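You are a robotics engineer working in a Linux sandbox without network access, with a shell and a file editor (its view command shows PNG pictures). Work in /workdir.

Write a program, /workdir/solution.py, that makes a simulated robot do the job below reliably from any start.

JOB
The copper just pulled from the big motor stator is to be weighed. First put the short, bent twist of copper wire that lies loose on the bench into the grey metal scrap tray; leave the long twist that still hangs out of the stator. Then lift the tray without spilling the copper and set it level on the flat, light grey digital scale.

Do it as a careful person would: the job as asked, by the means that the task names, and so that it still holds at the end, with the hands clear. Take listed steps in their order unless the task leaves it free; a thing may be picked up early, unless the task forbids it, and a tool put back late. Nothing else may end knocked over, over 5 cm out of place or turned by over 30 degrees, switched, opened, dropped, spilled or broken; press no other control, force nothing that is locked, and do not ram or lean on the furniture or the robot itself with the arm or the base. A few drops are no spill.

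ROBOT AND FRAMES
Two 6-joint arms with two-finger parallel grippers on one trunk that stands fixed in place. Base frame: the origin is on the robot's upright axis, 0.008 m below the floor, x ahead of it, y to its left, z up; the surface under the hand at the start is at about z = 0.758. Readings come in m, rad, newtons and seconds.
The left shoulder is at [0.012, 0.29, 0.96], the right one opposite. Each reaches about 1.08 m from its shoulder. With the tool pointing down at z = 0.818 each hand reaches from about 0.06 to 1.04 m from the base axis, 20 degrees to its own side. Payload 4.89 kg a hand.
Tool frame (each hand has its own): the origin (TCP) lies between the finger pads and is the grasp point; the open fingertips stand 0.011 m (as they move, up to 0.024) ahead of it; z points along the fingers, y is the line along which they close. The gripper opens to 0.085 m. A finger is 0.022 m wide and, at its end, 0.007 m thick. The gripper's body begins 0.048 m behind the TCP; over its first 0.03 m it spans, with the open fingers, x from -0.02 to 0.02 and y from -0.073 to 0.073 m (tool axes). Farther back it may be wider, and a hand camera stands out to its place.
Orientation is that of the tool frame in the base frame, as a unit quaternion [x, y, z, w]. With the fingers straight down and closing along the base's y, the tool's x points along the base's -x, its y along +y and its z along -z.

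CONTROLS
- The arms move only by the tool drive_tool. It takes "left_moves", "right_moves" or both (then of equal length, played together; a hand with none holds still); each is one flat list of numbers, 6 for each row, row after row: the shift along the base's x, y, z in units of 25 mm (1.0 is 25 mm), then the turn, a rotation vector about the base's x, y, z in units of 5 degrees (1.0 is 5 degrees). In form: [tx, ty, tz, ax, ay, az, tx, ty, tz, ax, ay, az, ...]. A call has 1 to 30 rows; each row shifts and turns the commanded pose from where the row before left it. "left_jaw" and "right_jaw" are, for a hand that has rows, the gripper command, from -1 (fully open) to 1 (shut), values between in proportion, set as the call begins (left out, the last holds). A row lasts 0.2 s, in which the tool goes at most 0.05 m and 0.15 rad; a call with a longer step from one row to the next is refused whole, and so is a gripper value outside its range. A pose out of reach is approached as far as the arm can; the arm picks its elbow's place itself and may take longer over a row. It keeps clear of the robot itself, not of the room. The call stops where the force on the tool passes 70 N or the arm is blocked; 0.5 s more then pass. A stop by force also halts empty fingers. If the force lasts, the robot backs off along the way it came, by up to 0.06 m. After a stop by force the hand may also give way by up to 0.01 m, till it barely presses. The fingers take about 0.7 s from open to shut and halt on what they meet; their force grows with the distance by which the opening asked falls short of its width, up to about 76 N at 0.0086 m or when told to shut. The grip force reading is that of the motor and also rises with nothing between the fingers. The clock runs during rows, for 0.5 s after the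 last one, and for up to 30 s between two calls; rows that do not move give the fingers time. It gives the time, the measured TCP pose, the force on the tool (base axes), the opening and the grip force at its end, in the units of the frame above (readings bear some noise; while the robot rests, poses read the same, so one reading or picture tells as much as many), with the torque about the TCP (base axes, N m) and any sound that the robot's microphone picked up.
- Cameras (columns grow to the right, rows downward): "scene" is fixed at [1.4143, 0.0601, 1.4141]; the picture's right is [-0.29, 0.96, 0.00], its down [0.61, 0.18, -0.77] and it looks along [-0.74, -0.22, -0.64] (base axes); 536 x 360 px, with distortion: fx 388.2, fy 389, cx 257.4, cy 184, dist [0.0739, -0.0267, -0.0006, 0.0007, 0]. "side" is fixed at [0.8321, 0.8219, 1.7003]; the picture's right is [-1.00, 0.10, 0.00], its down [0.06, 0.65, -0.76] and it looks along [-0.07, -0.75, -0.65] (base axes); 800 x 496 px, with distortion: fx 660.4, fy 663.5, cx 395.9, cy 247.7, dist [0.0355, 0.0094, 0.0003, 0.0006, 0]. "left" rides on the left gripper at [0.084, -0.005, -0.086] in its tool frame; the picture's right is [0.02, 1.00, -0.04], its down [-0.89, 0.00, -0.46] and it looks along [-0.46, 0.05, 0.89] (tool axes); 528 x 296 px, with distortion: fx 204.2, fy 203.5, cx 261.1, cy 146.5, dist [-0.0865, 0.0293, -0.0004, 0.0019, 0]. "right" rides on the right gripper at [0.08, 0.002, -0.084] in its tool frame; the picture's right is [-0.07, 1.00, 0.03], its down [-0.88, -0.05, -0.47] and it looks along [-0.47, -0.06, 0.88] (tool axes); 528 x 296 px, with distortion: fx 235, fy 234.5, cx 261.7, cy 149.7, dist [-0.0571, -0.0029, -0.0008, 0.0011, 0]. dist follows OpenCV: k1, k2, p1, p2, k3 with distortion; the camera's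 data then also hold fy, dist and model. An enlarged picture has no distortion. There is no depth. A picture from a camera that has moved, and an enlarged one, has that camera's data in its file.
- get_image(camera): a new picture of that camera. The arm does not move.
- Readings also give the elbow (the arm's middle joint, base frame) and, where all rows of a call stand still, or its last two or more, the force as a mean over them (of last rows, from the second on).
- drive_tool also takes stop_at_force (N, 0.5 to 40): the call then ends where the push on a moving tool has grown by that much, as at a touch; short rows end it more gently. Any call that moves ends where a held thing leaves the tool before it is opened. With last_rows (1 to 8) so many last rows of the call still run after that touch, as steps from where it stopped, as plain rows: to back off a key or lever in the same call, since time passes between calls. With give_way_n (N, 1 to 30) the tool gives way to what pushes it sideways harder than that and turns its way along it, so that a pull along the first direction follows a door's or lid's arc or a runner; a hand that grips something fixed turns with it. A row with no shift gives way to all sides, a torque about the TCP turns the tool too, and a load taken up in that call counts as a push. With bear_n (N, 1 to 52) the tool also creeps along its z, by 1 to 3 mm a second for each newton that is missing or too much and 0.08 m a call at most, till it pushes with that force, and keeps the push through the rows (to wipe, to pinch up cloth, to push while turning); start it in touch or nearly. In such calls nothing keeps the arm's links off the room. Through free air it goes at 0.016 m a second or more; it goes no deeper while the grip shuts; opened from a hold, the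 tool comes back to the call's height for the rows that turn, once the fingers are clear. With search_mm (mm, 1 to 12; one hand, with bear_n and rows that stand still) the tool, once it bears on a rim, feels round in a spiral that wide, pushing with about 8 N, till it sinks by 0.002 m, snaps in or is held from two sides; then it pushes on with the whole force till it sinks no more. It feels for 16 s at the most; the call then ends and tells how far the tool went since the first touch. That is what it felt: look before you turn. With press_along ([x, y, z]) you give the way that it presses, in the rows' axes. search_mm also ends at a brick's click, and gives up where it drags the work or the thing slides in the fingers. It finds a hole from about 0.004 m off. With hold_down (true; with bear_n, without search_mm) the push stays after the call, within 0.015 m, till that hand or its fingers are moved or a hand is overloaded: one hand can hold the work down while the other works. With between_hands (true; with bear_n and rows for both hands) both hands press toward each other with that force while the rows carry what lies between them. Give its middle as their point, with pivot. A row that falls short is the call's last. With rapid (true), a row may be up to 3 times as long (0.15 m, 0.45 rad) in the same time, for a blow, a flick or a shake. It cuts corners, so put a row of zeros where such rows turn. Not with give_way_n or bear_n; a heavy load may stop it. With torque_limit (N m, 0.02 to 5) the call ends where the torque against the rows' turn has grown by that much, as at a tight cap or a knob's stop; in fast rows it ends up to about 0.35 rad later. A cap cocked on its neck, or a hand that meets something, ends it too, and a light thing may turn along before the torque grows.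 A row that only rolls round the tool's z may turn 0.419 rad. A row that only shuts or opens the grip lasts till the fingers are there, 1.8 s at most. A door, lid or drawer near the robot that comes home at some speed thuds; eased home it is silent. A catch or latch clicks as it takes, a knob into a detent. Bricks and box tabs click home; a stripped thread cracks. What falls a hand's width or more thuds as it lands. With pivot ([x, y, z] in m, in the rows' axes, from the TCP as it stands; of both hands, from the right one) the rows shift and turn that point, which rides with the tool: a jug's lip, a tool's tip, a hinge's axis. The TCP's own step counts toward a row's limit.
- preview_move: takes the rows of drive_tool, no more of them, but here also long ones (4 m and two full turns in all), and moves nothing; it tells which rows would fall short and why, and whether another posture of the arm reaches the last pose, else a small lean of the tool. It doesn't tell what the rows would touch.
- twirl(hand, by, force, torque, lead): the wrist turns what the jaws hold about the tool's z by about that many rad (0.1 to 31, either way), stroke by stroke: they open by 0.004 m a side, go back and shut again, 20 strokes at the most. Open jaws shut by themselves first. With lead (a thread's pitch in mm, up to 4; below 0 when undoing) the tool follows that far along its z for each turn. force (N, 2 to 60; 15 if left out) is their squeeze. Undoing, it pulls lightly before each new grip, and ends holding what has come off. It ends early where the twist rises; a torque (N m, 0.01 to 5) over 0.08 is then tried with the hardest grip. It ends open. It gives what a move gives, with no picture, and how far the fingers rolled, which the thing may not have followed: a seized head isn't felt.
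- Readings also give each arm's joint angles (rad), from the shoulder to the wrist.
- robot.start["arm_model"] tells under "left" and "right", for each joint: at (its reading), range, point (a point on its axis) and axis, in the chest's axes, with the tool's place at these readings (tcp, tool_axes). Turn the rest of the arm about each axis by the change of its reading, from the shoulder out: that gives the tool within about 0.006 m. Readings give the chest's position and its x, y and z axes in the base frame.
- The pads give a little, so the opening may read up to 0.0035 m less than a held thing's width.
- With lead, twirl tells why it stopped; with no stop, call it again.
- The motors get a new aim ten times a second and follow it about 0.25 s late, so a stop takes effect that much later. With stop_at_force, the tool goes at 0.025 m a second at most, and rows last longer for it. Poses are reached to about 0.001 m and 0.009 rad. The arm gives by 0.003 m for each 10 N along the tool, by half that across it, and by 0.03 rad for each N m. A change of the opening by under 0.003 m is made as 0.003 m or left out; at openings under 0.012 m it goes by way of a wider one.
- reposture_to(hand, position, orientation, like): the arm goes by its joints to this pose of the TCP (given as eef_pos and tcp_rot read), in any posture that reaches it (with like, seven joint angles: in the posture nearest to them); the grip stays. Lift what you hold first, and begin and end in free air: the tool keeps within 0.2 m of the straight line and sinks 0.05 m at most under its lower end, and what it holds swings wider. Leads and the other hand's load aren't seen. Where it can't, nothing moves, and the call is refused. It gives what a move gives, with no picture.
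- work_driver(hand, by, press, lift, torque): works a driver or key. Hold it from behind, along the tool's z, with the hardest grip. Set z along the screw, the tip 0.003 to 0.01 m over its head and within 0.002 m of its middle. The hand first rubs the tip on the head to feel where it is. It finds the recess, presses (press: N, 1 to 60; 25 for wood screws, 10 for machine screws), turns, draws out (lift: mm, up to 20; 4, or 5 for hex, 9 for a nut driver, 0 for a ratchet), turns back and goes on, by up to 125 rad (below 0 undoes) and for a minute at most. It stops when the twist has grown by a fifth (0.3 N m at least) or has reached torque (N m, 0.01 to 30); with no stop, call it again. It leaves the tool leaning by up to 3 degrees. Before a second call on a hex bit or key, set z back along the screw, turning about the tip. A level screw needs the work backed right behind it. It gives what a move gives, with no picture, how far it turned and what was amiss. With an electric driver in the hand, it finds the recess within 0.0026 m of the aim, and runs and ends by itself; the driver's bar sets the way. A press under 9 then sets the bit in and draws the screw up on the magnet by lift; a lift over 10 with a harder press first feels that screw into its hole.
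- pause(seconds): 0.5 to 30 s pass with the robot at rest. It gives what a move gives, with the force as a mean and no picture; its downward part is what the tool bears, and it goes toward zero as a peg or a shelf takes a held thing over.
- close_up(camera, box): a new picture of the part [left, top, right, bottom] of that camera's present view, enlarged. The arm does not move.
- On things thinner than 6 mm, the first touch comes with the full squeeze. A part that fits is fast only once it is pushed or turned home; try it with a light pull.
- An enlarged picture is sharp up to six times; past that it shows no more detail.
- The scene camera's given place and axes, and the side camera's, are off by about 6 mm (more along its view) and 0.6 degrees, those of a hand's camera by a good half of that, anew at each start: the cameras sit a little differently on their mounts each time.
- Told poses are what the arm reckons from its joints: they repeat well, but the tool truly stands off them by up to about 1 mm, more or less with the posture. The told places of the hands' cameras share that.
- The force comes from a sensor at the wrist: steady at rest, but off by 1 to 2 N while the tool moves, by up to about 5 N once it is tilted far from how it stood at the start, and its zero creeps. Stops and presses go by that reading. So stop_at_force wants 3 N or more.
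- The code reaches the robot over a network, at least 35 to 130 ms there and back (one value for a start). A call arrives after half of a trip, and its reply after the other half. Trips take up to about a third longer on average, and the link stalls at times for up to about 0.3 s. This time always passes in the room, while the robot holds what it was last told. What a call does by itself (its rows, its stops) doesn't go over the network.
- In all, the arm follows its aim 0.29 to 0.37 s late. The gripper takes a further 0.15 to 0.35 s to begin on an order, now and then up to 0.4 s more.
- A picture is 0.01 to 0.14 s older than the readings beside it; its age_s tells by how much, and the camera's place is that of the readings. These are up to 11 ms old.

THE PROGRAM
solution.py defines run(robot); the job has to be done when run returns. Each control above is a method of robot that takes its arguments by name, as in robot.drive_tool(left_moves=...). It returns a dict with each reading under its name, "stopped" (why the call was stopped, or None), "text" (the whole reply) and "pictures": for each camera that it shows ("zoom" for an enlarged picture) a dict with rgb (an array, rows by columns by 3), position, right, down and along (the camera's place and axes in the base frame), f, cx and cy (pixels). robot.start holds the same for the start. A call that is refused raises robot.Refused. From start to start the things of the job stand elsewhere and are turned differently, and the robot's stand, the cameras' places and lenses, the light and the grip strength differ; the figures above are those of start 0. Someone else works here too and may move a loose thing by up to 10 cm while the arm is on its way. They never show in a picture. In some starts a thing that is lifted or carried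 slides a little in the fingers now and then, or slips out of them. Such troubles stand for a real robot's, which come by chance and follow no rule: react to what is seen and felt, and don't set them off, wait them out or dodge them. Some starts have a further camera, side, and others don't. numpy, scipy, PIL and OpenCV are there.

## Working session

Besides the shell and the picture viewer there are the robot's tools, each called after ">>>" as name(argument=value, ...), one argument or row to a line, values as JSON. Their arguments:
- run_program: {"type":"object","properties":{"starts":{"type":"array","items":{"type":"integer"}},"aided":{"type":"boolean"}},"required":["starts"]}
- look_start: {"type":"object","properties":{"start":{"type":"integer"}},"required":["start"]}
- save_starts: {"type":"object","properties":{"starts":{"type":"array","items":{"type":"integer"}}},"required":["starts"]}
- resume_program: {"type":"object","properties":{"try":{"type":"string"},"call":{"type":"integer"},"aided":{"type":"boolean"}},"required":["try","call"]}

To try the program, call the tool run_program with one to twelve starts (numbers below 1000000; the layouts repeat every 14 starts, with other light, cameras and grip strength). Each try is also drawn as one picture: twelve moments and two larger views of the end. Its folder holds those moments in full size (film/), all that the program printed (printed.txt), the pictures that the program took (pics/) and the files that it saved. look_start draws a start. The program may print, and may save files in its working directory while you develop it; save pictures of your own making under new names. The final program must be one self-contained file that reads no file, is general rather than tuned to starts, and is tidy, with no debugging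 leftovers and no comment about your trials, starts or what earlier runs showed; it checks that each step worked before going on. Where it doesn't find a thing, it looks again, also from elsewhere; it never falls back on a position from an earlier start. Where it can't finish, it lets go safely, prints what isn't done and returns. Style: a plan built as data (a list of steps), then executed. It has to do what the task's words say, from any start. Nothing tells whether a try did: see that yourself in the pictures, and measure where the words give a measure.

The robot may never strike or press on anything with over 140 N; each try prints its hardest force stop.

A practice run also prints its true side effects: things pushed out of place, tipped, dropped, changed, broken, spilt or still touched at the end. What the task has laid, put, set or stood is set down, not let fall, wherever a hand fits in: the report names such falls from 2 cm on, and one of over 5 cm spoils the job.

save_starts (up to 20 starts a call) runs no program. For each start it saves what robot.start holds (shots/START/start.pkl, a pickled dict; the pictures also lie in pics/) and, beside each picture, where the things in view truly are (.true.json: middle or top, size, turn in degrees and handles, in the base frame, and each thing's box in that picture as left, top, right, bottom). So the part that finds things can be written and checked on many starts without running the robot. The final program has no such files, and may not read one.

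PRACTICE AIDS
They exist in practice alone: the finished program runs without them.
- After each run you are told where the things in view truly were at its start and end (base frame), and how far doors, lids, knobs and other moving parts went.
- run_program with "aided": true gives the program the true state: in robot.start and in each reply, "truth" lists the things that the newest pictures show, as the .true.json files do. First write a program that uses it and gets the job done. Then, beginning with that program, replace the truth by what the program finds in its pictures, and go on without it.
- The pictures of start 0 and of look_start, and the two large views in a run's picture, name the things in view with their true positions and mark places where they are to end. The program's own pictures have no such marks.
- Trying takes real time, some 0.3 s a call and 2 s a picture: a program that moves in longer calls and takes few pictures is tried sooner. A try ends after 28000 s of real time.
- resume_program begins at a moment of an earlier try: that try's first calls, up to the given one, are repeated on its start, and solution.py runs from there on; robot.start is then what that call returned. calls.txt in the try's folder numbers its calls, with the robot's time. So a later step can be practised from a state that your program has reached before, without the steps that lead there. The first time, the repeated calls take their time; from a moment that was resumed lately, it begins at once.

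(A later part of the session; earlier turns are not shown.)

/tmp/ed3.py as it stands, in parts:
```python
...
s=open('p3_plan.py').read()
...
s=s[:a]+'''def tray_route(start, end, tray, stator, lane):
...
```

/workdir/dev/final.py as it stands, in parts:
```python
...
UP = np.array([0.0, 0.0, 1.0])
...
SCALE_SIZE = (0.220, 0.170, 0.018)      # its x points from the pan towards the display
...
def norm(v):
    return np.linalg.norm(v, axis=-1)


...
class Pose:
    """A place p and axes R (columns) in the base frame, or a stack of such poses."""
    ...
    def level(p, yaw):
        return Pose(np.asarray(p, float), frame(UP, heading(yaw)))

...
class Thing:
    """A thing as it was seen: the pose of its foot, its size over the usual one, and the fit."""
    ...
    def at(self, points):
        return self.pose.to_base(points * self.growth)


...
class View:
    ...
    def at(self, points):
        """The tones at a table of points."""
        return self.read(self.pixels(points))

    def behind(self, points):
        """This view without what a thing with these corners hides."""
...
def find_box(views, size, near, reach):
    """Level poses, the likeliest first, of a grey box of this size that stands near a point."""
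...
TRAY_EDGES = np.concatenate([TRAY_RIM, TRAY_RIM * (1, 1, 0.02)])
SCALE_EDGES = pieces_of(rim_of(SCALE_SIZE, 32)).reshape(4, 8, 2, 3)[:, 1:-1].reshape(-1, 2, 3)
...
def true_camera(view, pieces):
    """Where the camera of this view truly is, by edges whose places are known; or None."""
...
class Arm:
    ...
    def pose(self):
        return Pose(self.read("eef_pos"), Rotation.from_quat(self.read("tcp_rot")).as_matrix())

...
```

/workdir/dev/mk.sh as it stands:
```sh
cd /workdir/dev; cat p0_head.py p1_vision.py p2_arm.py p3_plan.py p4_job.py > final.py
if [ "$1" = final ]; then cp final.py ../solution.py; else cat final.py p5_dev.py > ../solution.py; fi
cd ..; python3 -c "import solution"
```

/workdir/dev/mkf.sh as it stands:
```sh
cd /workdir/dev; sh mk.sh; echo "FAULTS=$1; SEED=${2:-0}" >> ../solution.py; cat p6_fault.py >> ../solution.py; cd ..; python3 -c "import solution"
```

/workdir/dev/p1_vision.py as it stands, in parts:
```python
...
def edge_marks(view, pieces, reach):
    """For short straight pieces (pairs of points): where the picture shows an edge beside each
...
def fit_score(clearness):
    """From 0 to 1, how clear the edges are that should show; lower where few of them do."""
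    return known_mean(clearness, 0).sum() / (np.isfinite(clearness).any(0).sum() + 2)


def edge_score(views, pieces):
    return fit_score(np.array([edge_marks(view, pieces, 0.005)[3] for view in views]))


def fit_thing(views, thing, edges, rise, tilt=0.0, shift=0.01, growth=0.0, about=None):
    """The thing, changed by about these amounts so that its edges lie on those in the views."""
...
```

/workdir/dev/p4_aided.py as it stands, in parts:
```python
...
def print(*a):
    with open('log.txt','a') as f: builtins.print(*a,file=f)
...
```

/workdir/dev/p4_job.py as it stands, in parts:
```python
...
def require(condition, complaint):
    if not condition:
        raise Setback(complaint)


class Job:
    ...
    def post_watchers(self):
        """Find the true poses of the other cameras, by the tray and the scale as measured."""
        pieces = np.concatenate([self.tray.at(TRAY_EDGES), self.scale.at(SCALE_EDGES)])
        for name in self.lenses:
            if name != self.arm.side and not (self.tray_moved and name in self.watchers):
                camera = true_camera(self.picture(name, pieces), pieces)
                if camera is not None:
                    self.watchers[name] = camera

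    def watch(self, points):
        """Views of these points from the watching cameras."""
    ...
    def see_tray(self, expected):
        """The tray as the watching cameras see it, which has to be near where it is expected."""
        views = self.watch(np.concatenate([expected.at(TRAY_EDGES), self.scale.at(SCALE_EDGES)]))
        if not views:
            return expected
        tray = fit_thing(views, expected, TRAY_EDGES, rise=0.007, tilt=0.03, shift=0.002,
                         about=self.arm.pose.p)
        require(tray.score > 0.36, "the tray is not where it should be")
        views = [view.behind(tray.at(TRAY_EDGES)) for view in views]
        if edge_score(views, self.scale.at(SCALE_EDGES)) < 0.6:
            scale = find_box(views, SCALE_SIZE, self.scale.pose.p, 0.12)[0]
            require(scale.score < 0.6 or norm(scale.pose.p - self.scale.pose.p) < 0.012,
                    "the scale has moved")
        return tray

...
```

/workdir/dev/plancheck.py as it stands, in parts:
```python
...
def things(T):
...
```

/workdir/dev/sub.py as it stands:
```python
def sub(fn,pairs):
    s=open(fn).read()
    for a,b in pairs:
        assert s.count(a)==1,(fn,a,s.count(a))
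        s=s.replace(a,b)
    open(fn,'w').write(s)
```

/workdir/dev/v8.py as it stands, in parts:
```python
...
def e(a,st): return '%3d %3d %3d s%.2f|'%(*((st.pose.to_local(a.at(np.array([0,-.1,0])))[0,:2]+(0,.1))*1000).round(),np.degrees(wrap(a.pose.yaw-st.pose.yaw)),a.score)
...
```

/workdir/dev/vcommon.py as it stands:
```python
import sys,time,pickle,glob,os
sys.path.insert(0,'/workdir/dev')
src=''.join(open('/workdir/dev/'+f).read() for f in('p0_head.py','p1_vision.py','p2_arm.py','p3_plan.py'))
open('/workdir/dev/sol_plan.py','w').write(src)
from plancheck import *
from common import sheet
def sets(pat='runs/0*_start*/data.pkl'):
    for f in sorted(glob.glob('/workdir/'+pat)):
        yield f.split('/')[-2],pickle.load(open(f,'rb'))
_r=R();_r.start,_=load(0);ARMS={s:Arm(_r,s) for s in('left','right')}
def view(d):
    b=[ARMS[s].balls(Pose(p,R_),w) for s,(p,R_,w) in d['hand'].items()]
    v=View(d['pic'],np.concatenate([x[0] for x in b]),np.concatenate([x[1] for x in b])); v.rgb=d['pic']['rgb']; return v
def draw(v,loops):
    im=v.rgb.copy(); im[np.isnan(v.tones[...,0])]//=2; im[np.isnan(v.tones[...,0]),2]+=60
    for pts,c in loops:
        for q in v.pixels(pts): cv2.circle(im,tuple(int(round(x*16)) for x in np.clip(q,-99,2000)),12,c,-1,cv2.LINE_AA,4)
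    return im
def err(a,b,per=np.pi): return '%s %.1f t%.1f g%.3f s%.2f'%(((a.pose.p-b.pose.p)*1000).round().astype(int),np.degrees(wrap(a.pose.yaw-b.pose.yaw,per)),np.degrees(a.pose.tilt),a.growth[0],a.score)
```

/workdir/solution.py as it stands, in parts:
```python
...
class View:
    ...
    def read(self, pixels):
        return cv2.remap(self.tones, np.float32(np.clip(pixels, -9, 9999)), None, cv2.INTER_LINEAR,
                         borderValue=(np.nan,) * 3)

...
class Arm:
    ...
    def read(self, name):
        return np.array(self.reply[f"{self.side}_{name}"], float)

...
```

>>> run_program(
  starts=[103,105,106,107,109,110],
  aided=true,
)

```text
start 103: the program ran to its end; ended at 250 s after 171 calls; force stops 0; side effects: none; picture: runs/022_start103/film.png
truly, at the start (base frame, m): pulled copper coil middle [0.896, -0.39, 0.757]; copper scrap tray top [1.004, -0.131, 0.751], turned -141.0 degrees; copper scrap tray middle [1.004, -0.131, 0.776], turned -141.0 degrees; scrap scale pan top [0.616, -0.393, 0.766], turned -54.0 degrees; press lever middle [0.331, -0.603, 0.927], turned to -0.0 degrees (shut 0.0, open 100.0); scrap scale tare button middle [0.564, -0.499, 0.768], slid to -0.0 (shut 0.0, open 0.002); scrap scale middle [0.601, -0.404, 0.757], turned -54.0 degrees; flat screwdriver middle [0.609, -0.561, 0.76], turned 13.0 degrees; 21 mm shim ring middle [0.575, -0.637, 0.75], turned -128.0 degrees; rubber sealing ring middle [0.473, -0.643, 0.751], turned -141.0 degrees; bolt and nut middle [0.397, -0.617, 0.757], turned -167.0 degrees; bolt and nut middle [0.414, -0.652, 0.769], turned -12.0 degrees; steel bar middle [0.786, -0.425, 0.754], turned -63.0 degrees; bolt and nut middle [0.426, -0.687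, 0.757], turned -158.0 degrees; press ram middle [0.245, -0.65, 0.85], slid to -0.0 (shut 0.0, open 0.038); terminal block middle [0.47, -0.718, 0.762], turned 177.0 degrees
truly, at the end (base frame, m): pulled copper coil middle [0.614, -0.353, 0.778]; copper scrap tray top [0.614, -0.362, 0.769], turned 165.0 degrees; copper scrap tray middle [0.614, -0.362, 0.794], turned 165.0 degrees; scrap scale pan top [0.616, -0.393, 0.766], turned -54.0 degrees; press lever middle [0.331, -0.603, 0.927], turned to -0.0 degrees (shut 0.0, open 100.0)
truly, parts that move: press lever turns from 0 (shut) to 100 (open) degrees: -0 at the start, -0 to -0 on the way, -0 at the end; scrap scale tare button slides from 0 (shut) to 2 (open) mm: -0 at the start, -0 to -0 on the way, -0 at the end; press ram slides from 0 (shut) to 38 (open) mm: -0 at the start, -0 to -0 on the way, -0 at the end
FAULT {'mid': 'tray', 'late': 'tray'}
grip the tray's wall: the finger did not meet the tray's floor
Done: the twist is in the tray, and the tray is level on the scale.

start 105: the program ran to its end; ended at 241 s after 162 calls; force stops 0; side effects: none; picture: runs/022_start105/film.png
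truly, at the start (base frame, m): pulled copper coil middle [0.892, -0.339, 0.768]; copper scrap tray top [0.966, -0.068, 0.761], turned -134.0 degrees; copper scrap tray middle [0.966, -0.068, 0.787], turned -134.0 degrees; scrap scale pan top [0.604, -0.388, 0.777], turned -45.0 degrees; press lever middle [0.359, -0.622, 0.938], turned to -0.0 degrees (shut 0.0, open 100.0); scrap scale middle [0.592, -0.401, 0.768], turned -45.0 degrees; scrap scale tare button middle [0.569, -0.5, 0.778], slid to -0.0 (shut 0.0, open 0.002); flat screwdriver middle [0.63, -0.544, 0.771], turned 20.0 degrees; bolt and nut middle [0.426, -0.628, 0.767], turned -160.0 degrees; bolt and nut middle [0.448, -0.66, 0.779], turned 22.0 degrees; rubber sealing ring middle [0.505, -0.644, 0.762], turned -134.0 degrees; press ram middle [0.28, -0.68, 0.861], slid to -0.0 (shut 0.0, open 0.038)
truly, at the end (base frame, m): pulled copper coil middle [0.587, -0.333, 0.789]; copper scrap tray top [0.611, -0.356, 0.779], turned 170.0 degrees; copper scrap tray middle [0.611, -0.356, 0.805], turned 170.0 degrees; scrap scale pan top [0.604, -0.388, 0.777], turned -45.0 degrees; press lever middle [0.359, -0.622, 0.938], turned to -0.0 degrees (shut 0.0, open 100.0)
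truly, parts that move: press lever turns from 0 (shut) to 100 (open) degrees: -0 at the start, -0 to -0 on the way, -0 at the end; scrap scale tare button slides from 0 (shut) to 2 (open) mm: -0 at the start, -0 to -0 on the way, -0 at the end; press ram slides from 0 (shut) to 38 (open) mm: -0 at the start, -0 to -0 on the way, -0 at the end
FAULT {'mid': 'tray', 'late': 'scale'}
grip the tray's wall: no hand can carry the tray to the scale
Done: the twist is in the tray, and the tray is level on the scale.

start 106: the program ran to its end; ended at 249 s after 150 calls; force stops 0; side effects: none; picture: runs/022_start106/film.png
truly, at the start (base frame, m): pulled copper coil middle [0.87, -0.448, 0.75]; copper scrap tray top [0.967, -0.184, 0.744], turned -138.0 degrees; copper scrap tray middle [0.967, -0.184, 0.769], turned -138.0 degrees; scrap scale pan top [0.593, -0.459, 0.76], turned -41.0 degrees; scrap scale middle [0.581, -0.473, 0.751], turned -41.0 degrees; scrap scale tare button middle [0.566, -0.574, 0.761], slid to -0.0 (shut 0.0, open 0.002); press lever middle [0.316, -0.686, 0.921], turned to -0.0 degrees (shut 0.0, open 100.0); flat screwdriver middle [0.592, -0.631, 0.753], turned 15.0 degrees; steel bar middle [0.762, -0.488, 0.747], turned -60.0 degrees; bolt and nut middle [0.382, -0.698, 0.75], turned -165.0 degrees; rubber sealing ring middle [0.46, -0.72, 0.744], turned -138.0 degrees; bolt and nut middle [0.401, -0.731, 0.762], turned 17.0 degrees; 21 mm shim ring middle [0.577, -0.741, 0.743], turned -100.0 degrees
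truly, at the end (base frame, m): pulled copper coil middle [0.599, -0.416, 0.771]; copper scrap tray top [0.595, -0.43, 0.762], turned 175.0 degrees; copper scrap tray middle [0.595, -0.43, 0.787], turned 175.0 degrees; scrap scale pan top [0.593, -0.459, 0.76], turned -41.0 degrees
truly, parts that move: scrap scale tare button slides from 0 (shut) to 2 (open) mm: -0 at the start, -0 to -0 on the way, -0 at the end; press lever turns from 0 (shut) to 100 (open) degrees: -0 at the start, -0 to -0 on the way, -0 at the end
FAULT {'late': 'tray', 'no_side': 1}
grip the tray's wall: the tray's wall is not between the fingers
Done: the twist is in the tray, and the tray is level on the scale.

start 107: the program ran to its end; ended at 224 s after 142 calls; force stops 0; side effects: none; picture: runs/022_start107/film.png
truly, at the start (base frame, m): pulled copper coil middle [0.844, 0.47, 0.767]; copper scrap tray top [0.699, 0.71, 0.761], turned -87.0 degrees; copper scrap tray middle [0.699, 0.71, 0.786], turned -87.0 degrees; scrap scale pan top [0.675, 0.243, 0.776], turned 8.0 degrees; press lever middle [0.682, -0.111, 0.937], turned to -0.0 degrees (shut 0.0, open 100.0); scrap scale middle [0.678, 0.226, 0.767], turned 8.0 degrees; press ram middle [0.669, -0.209, 0.86], slid to -0.0 (shut 0.0, open 0.038); scrap scale tare button middle [0.745, 0.149, 0.777], slid to -0.0 (shut 0.0, open 0.002); bolt and nut middle [0.733, -0.067, 0.766], turned -114.0 degrees; flat screwdriver middle [0.812, 0.138, 0.77], turned 66.0 degrees
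truly, at the end (base frame, m): pulled copper coil middle [0.636, 0.279, 0.788]; copper scrap tray top [0.654, 0.267, 0.779], turned -135.0 degrees; copper scrap tray middle [0.654, 0.267, 0.804], turned -135.0 degrees; scrap scale pan top [0.675, 0.243, 0.776], turned 8.0 degrees
truly, parts that move: press lever turns from 0 (shut) to 100 (open) degrees: -0 at the start, -0 to -0 on the way, -0 at the end; press ram slides from 0 (shut) to 38 (open) mm: -0 at the start, -0 to -0 on the way, -0 at the end; scrap scale tare button slides from 0 (shut) to 2 (open) mm: -0 at the start, -0 to -0 on the way, -0 at the end
FAULT {'late': 'tray', 'no_side': 1}
grip the tray's wall: the tray is no longer where it was seen
Done: the twist is in the tray, and the tray is level on the scale.

start 109: the program ran to its end; ended at 212 s after 126 calls; force stops 0; side effects: none; picture: runs/022_start109/film.png
truly, at the start (base frame, m): pulled copper coil middle [0.955, -0.245, 0.755]; copper scrap tray top [1.016, 0.029, 0.749], turned -131.0 degrees; copper scrap tray middle [1.016, 0.029, 0.774], turned -131.0 degrees; scrap scale pan top [0.691, -0.311, 0.764], turned -57.0 degrees; press lever middle [0.438, -0.555, 0.925], turned to -0.0 degrees (shut 0.0, open 100.0); scrap scale tare button middle [0.634, -0.414, 0.765], slid to -0.0 (shut 0.0, open 0.002); flat screwdriver middle [0.704, -0.464, 0.758], turned 23.0 degrees; scrap scale middle [0.676, -0.321, 0.755], turned -57.0 degrees; 21 mm shim ring middle [0.671, -0.576, 0.748], turned -125.0 degrees; rubber sealing ring middle [0.585, -0.569, 0.749], turned -131.0 degrees; bolt and nut middle [0.505, -0.557, 0.754], turned -157.0 degrees; bolt and nut middle [0.528, -0.588, 0.754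], turned -152.0 degrees; bolt and nut middle [0.546, -0.62, 0.754], turned -148.0 degrees; hex nut middle [0.643, -0.642, 0.75], turned -114.0 degrees; terminal block middle [0.595, -0.644, 0.76], turned -173.0 degrees; hex bolt middle [0.648, -0.656, 0.751], turned 14.0 degrees
truly, at the end (base frame, m): pulled copper coil middle [0.651, -0.217, 0.776]; copper scrap tray top [0.721, -0.257, 0.767], turned 174.0 degrees; copper scrap tray middle [0.721, -0.257, 0.792], turned 174.0 degrees; scrap scale pan top [0.691, -0.311, 0.764], turned -57.0 degrees; press lever middle [0.438, -0.555, 0.925], turned to -0.0 degrees (shut 0.0, open 100.0)
truly, parts that move: press lever turns from 0 (shut) to 100 (open) degrees: -0 at the start, -0 to -0 on the way, -0 at the end; scrap scale tare button slides from 0 (shut) to 2 (open) mm: -0 at the start, -0 to -0 on the way, -0 at the end
FAULT {'late': 'scale', 'no_side': 1}
Done: the twist is in the tray, and the tray is level on the scale.

start 110: the program ran to its end; ended at 235 s after 169 calls; force stops 0; side effects: none; picture: runs/022_start110/film.png
truly, at the start (base frame, m): pulled copper coil middle [0.919, -0.257, 0.767]; copper scrap tray top [0.971, 0.018, 0.76], turned -129.0 degrees; copper scrap tray middle [0.971, 0.018, 0.786], turned -129.0 degrees; scrap scale pan top [0.642, -0.314, 0.776], turned -34.0 degrees; scrap scale tare button middle [0.63, -0.431, 0.777], slid to -0.0 (shut 0.0, open 0.002); scrap scale middle [0.632, -0.329, 0.767], turned -34.0 degrees; flat screwdriver middle [0.674, -0.484, 0.77], turned 25.0 degrees; press lever middle [0.411, -0.583, 0.937], turned to -0.0 degrees (shut 0.0, open 100.0); steel bar middle [0.819, -0.314, 0.763], turned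 -51.0 degrees; 21 mm shim ring middle [0.664, -0.601, 0.76], turned -84.0 degrees; half drawn copper coil middle [0.9, -0.452, 0.794]; rubber sealing ring middle [0.559, -0.593, 0.761], turned -129.0 degrees; bolt and nut middle [0.478, -0.583, 0.766], turned -155.0 degrees; bolt and nut middle [0.502, -0.614, 0.766], turned -151.0 degrees; hex nut middle [0.618, -0.664, 0.762], turned -112.0 degrees; bolt and nut middle [0.521, -0.645, 0.766], turned -146.0 degrees
truly, at the end (base frame, m): pulled copper coil middle [0.588, -0.27, 0.788]; copper scrap tray top [0.641, -0.282, 0.778], turned 180.0 degrees; copper scrap tray middle [0.641, -0.282, 0.804], turned 180.0 degrees; scrap scale pan top [0.642, -0.314, 0.776], turned -34.0 degrees; press lever middle [0.411, -0.583, 0.937], turned to -0.0 degrees (shut 0.0, open 100.0)
truly, parts that move: scrap scale tare button slides from 0 (shut) to 2 (open) mm: -0 at the start, -0 to -0 on the way, -0 at the end; press lever turns from 0 (shut) to 100 (open) degrees: -0 at the start, -0 to -0 on the way, -0 at the end
FAULT {'mid': 'tray', 'late': 'scale'}
grip the tray's wall: the scale has moved
Done: the twist is in the tray, and the tray is level on the scale.
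```

```bash
cd /workdir/dev; for n in 103 106 109 110; do echo $n; grep -A12 -E "BELIEF" ../runs/022_start$n/log.txt | grep -E "BELIEF|true_camera|fit_thing|edge_score|find_box" | cut -c1-120; done
```

```text
103
BELIEF tray [-0.0532 -0.0843  0.    ]
      find_box [ 1.0006 -0.1333  0.7488] y36.0 t0.0 g1.000 s0.62 ; [ 1.0526 -0.0933  0.7488] y40.0 t0.0 g1.000 s0.28 
      find_box [ 1.0006 -0.1293  0.7488] y36.0 t0.0 g1.000 s0.60 ; [ 1.0566 -0.0933  0.7488] y40.0 t0.0 g1.000 s0.27 
BELIEF tray [-0.0272  0.0738  0.    ]
      true_camera None 
      true_camera None 
      true_camera None 
106
BELIEF tray [ 0.0188 -0.0852  0.    ]
      true_camera None 
      true_camera None 
109
BELIEF scale [0.0316 0.0096 0.    ]
      true_camera [1.532  0.6534 1.6337] 
      true_camera [ 0.3255 -0.3828  1.2916] 
      fit_thing [1.0146 0.0282 0.7472] y49.7 t0.5 g1.001 s0.66  ERR [-1. -1.  1.] truetilt 0 low 0.746
      edge_score 0.6356226137354833 
110
BELIEF tray [ 0.042  -0.0145  0.    ]
      find_box [0.9763 0.014  0.7586] y52.0 t0.0 g1.000 s0.74 ; [1.0243 0.074  0.7586] y52.0 t0.0 g1.000 s0.29 
      find_box [0.9763 0.014  0.7586] y52.0 t0.0 g1.000 s0.71 ; [0.9123 0.002  0.7586] y140.0 t0.0 g1.000 s0.29 
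BELIEF scale [0.0342 0.0163 0.    ]
      true_camera [1.2237 0.313  1.5572] 
      true_camera [ 0.3299 -0.3717  1.2866] 
      true_camera [0.8549 0.8111 1.8016] 
      fit_thing [0.9721 0.0188 0.7588] y51.2 t0.1 g0.999 s0.79  ERR [1. 1. 0.] truetilt 0 low 0.758
      edge_score 0.38019876713480016 
      find_box [ 0.6361 -0.3294  0.7586] y56.0 t0.0 g1.000 s0.84 ; [ 0.4241 -0.0774  0.7586] y76.0 t0.0 g1.000 s0.05 
```

```bash
cd /workdir/dev; cat > v14.py <<'EOF'
from vcommon import *
for name,D in sets('runs/%s/data.pkl'%sys.argv[1]):
    W={}; out=[[],[]]; T={}; i=0; tt=0
    ncam=len({d['cam'] for d in D})-1
    for i,d in enumerate(D):
        T.update(d['T'])
        if d['tag'].startswith("grip the tray") and d['cam'] not in W and len(W)<ncam:
            tray,scale,_,_,z=things(T); W[d['cam']]=true_camera(view(d),np.concatenate([tray.at(TRAY_EDGES),scale.at(SCALE_EDGES)]))
        elif len(W)==ncam and d['tag'][:7] in('grip th','lift th','carry i') and d['cam']==list(W)[-1]:
            t=T['copper scrap tray']; tr=Thing(Pose.level(np.array(t['centre'])-.0275*UP,np.radians(t['yaw'])),np.ones(3),1)
            vs={e['cam']:view(e) for e in D[i-ncam+1:i+1]}
            for c,v in vs.items(): v.camera=W[c]; vs[c]=v.behind(tr.at(TRAY_EDGES))
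            for k in(0,1):
                t0=time.time(); s=find_box([v for c,v in vs.items() if k==0 or c!='side'],SCALE_SIZE,scale.pose.p,.12)[0]; tt=time.time()-t0
                out[k].append((s.score,1000*norm(s.pose.p-scale.pose.p)))
    print(name,*['first %.2f n>.6: %d/%d worst-off %.0f best-wrong %.2f |'%(o[0][0],sum(s>.6 for s,_ in o),len(o),max([e for s,e in o if s>.6]+[0]),max([s for s,e in o if e>12]+[0])) for o in out],'%.1fs'%tt,flush=True)
EOF
python3 v14.py '022*' > /tmp/a.txt & python3 v14.py '021*' > /tmp/b.txt; wait; cat /tmp/a.txt /tmp/b.txt
```

```text
021_start101 first 0.96 n>.6: 10/14 worst-off 3 best-wrong 0.25 | first 0.96 n>.6: 9/14 worst-off 6 best-wrong 0.39 | 0.4s
021_start108 first 0.97 n>.6: 7/11 worst-off 3 best-wrong 0.15 | first 0.96 n>.6: 7/11 worst-off 3 best-wrong 0.15 | 0.4s
021_start115 first 0.92 n>.6: 12/16 worst-off 3 best-wrong 0.21 | first 0.75 n>.6: 12/16 worst-off 3 best-wrong 0.12 | 0.4s
021_start6 first 1.00 n>.6: 10/14 worst-off 3 best-wrong 0.14 | first 0.99 n>.6: 10/14 worst-off 14 best-wrong 0.82 | 0.4sTraceback (most recent call last):
  File "/workdir/dev/v14.py", line 12, in <module>
    for c,v in vs.items(): v.camera=W[c]; vs[c]=v.behind(tr.at(TRAY_EDGES))
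                                    ~^^^
KeyError: 'left'
```

```bash
cd /workdir/dev; cat > /tmp/ed4.py <<'EOF'
import sys; sys.path.insert(0,'/workdir/dev')
from sub import sub
sub('p4_job.py',[("""        if not views:
            return expected
""",""),
("""        if edge_score(views, self.scale.at(SCALE_EDGES)) < 0.6:
            scale = find_box(views, SCALE_SIZE, self.scale.pose.p, 0.12)[0]
            require(scale.score < 0.6 or norm(scale.pose.p - self.scale.pose.p) < 0.012,
                    "the scale has moved")
""","""        scale = find_box(views, SCALE_SIZE, self.scale.pose.p, 0.12)[0]
        require(scale.score < 0.6 or norm(scale.pose.p - self.scale.pose.p) < 0.015,
                "the scale has moved")
"""),
("""                    self.watchers[name] = camera
""","""                    self.watchers[name] = camera
        require(self.watchers, "no other camera sees the tray and the scale where they were")
""")])
sub('p1_vision.py',[("""def edge_score(views, pieces):
    return fit_score(np.array([edge_marks(view, pieces, 0.005)[3] for view in views]))


""","")])
sub('p5_dev.py',[(" edge_score","")])
EOF
python3 /tmp/ed4.py; sh mkf.sh "[dict(late='tray',no_side=1),dict(late='scale',no_side=1),dict(mid='tray',late='scale'),dict(mid='tray',late='tray')]"
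```

```text
(no output)
```

>>> run_program(
  starts=[106,109],
  aided=true,
)

```text
start 106: the program ran to its end; ended at 232 s after 138 calls; force stops 0; side effects: none; picture: runs/023_start106/film.png
truly, at the start (base frame, m): pulled copper coil middle [0.87, -0.448, 0.75]; copper scrap tray top [0.967, -0.184, 0.744], turned -138.0 degrees; copper scrap tray middle [0.967, -0.184, 0.769], turned -138.0 degrees; scrap scale pan top [0.593, -0.459, 0.76], turned -41.0 degrees; scrap scale middle [0.581, -0.473, 0.751], turned -41.0 degrees; scrap scale tare button middle [0.566, -0.574, 0.761], slid to -0.0 (shut 0.0, open 0.002); press lever middle [0.316, -0.686, 0.921], turned to -0.0 degrees (shut 0.0, open 100.0); flat screwdriver middle [0.592, -0.631, 0.753], turned 15.0 degrees; steel bar middle [0.762, -0.488, 0.747], turned -60.0 degrees; bolt and nut middle [0.382, -0.698, 0.75], turned -165.0 degrees; rubber sealing ring middle [0.46, -0.72, 0.744], turned -138.0 degrees; bolt and nut middle [0.401, -0.731, 0.762], turned 17.0 degrees; 21 mm shim ring middle [0.577, -0.741, 0.743], turned -100.0 degrees
truly, at the end (base frame, m): pulled copper coil middle [0.601, -0.413, 0.771]; copper scrap tray top [0.596, -0.429, 0.762], turned 175.0 degrees; copper scrap tray middle [0.596, -0.429, 0.787], turned 175.0 degrees; scrap scale pan top [0.593, -0.459, 0.76], turned -41.0 degrees
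truly, parts that move: scrap scale tare button slides from 0 (shut) to 2 (open) mm: -0 at the start, -0 to -0 on the way, -0 at the end; press lever turns from 0 (shut) to 100 (open) degrees: -0 at the start, -0 to -0 on the way, -0 at the end
FAULT {'late': 'tray', 'no_side': 1}
grip the tray's wall: no other camera sees the tray and the scale where they were
Done: the twist is in the tray, and the tray is level on the scale.

start 109: the program ran to its end; ended at 244 s after 146 calls; force stops 0; side effects: none; picture: runs/023_start109/film.png
truly, at the start (base frame, m): pulled copper coil middle [0.955, -0.245, 0.755]; copper scrap tray top [1.016, 0.029, 0.749], turned -131.0 degrees; copper scrap tray middle [1.016, 0.029, 0.774], turned -131.0 degrees; scrap scale pan top [0.691, -0.311, 0.764], turned -57.0 degrees; press lever middle [0.438, -0.555, 0.925], turned to -0.0 degrees (shut 0.0, open 100.0); scrap scale tare button middle [0.634, -0.414, 0.765], slid to -0.0 (shut 0.0, open 0.002); flat screwdriver middle [0.704, -0.464, 0.758], turned 23.0 degrees; scrap scale middle [0.676, -0.321, 0.755], turned -57.0 degrees; 21 mm shim ring middle [0.671, -0.576, 0.748], turned -125.0 degrees; rubber sealing ring middle [0.585, -0.569, 0.749], turned -131.0 degrees; bolt and nut middle [0.505, -0.557, 0.754], turned -157.0 degrees; bolt and nut middle [0.528, -0.588, 0.754], turned -152.0 degrees; bolt and nut middle [0.546, -0.62, 0.754], turned -148.0 degrees; hex nut middle [0.643, -0.642, 0.75], turned -114.0 degrees; terminal block middle [0.595, -0.644, 0.76], turned -173.0 degrees; hex bolt middle [0.648, -0.656, 0.751], turned 14.0 degrees
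truly, at the end (base frame, m): pulled copper coil middle [0.632, -0.233, 0.776]; copper scrap tray top [0.691, -0.276, 0.767], turned 160.0 degrees; copper scrap tray middle [0.691, -0.276, 0.792], turned 160.0 degrees; scrap scale pan top [0.691, -0.311, 0.764], turned -57.0 degrees; press lever middle [0.438, -0.555, 0.925], turned to -0.0 degrees (shut 0.0, open 100.0)
truly, parts that move: press lever turns from 0 (shut) to 100 (open) degrees: -0 at the start, -0 to -0 on the way, -0 at the end; scrap scale tare button slides from 0 (shut) to 2 (open) mm: -0 at the start, -0 to -0 on the way, -0 at the end
FAULT {'late': 'scale', 'no_side': 1}
grip the tray's wall: the scale has moved
Done: the twist is in the tray, and the tray is level on the scale.
```

```bash
cd /workdir/dev; sh mk.sh final; cd ..; python3 - <<'EOF'
import ast,collections,re
s=open('solution.py').read(); t=ast.parse(s)
use=collections.Counter()
for n in ast.walk(t):
    if isinstance(n,ast.Name) and isinstance(n.ctx,ast.Load): use[n.id]+=1
    if isinstance(n,ast.Attribute) and isinstance(n.ctx,ast.Load): use[n.attr]+=1
for n in ast.walk(t):
    nm=None
    if isinstance(n,(ast.FunctionDef,ast.ClassDef)): nm=n.name
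    if isinstance(n,ast.Name) and isinstance(n.ctx,ast.Store): nm=n.id
    if isinstance(n,ast.Attribute) and isinstance(n.ctx,ast.Store): nm=n.attr
    if isinstance(n,ast.alias): nm=n.asname or n.name
    if nm and not use[nm] and nm!='_': print('unused',nm)
    if isinstance(n,ast.FunctionDef):
        loc={m.id for m in ast.walk(n) if isinstance(m,ast.Name) and isinstance(m.ctx,ast.Load)}
        for a in [a.arg for a in n.args.args]+[m.id for m in ast.walk(n) if isinstance(m,ast.Name) and isinstance(m.ctx,ast.Store)]:
            if a not in loc and a!='_': print('unused local',n.name,a)
print(re.findall(r'.*(?:truth|open\(|pickle).*',s), max(map(len,s.split('\n'))), s.count('\n'))
EOF
tail -c 200 solution.py | cat -A | tail -4
```

```text
unused run
unused __getitem__
unused __matmul__
unused __init__
unused __init__
unused local edges self
unused __init__
unused __init__
[] 100 1450
ne:", "; ".join(names[number:]))$
                return$
            number = names.index(step.again_from or step.name)$
    print("Done: the twist is in the tray, and the tray is level on the scale.")$
```

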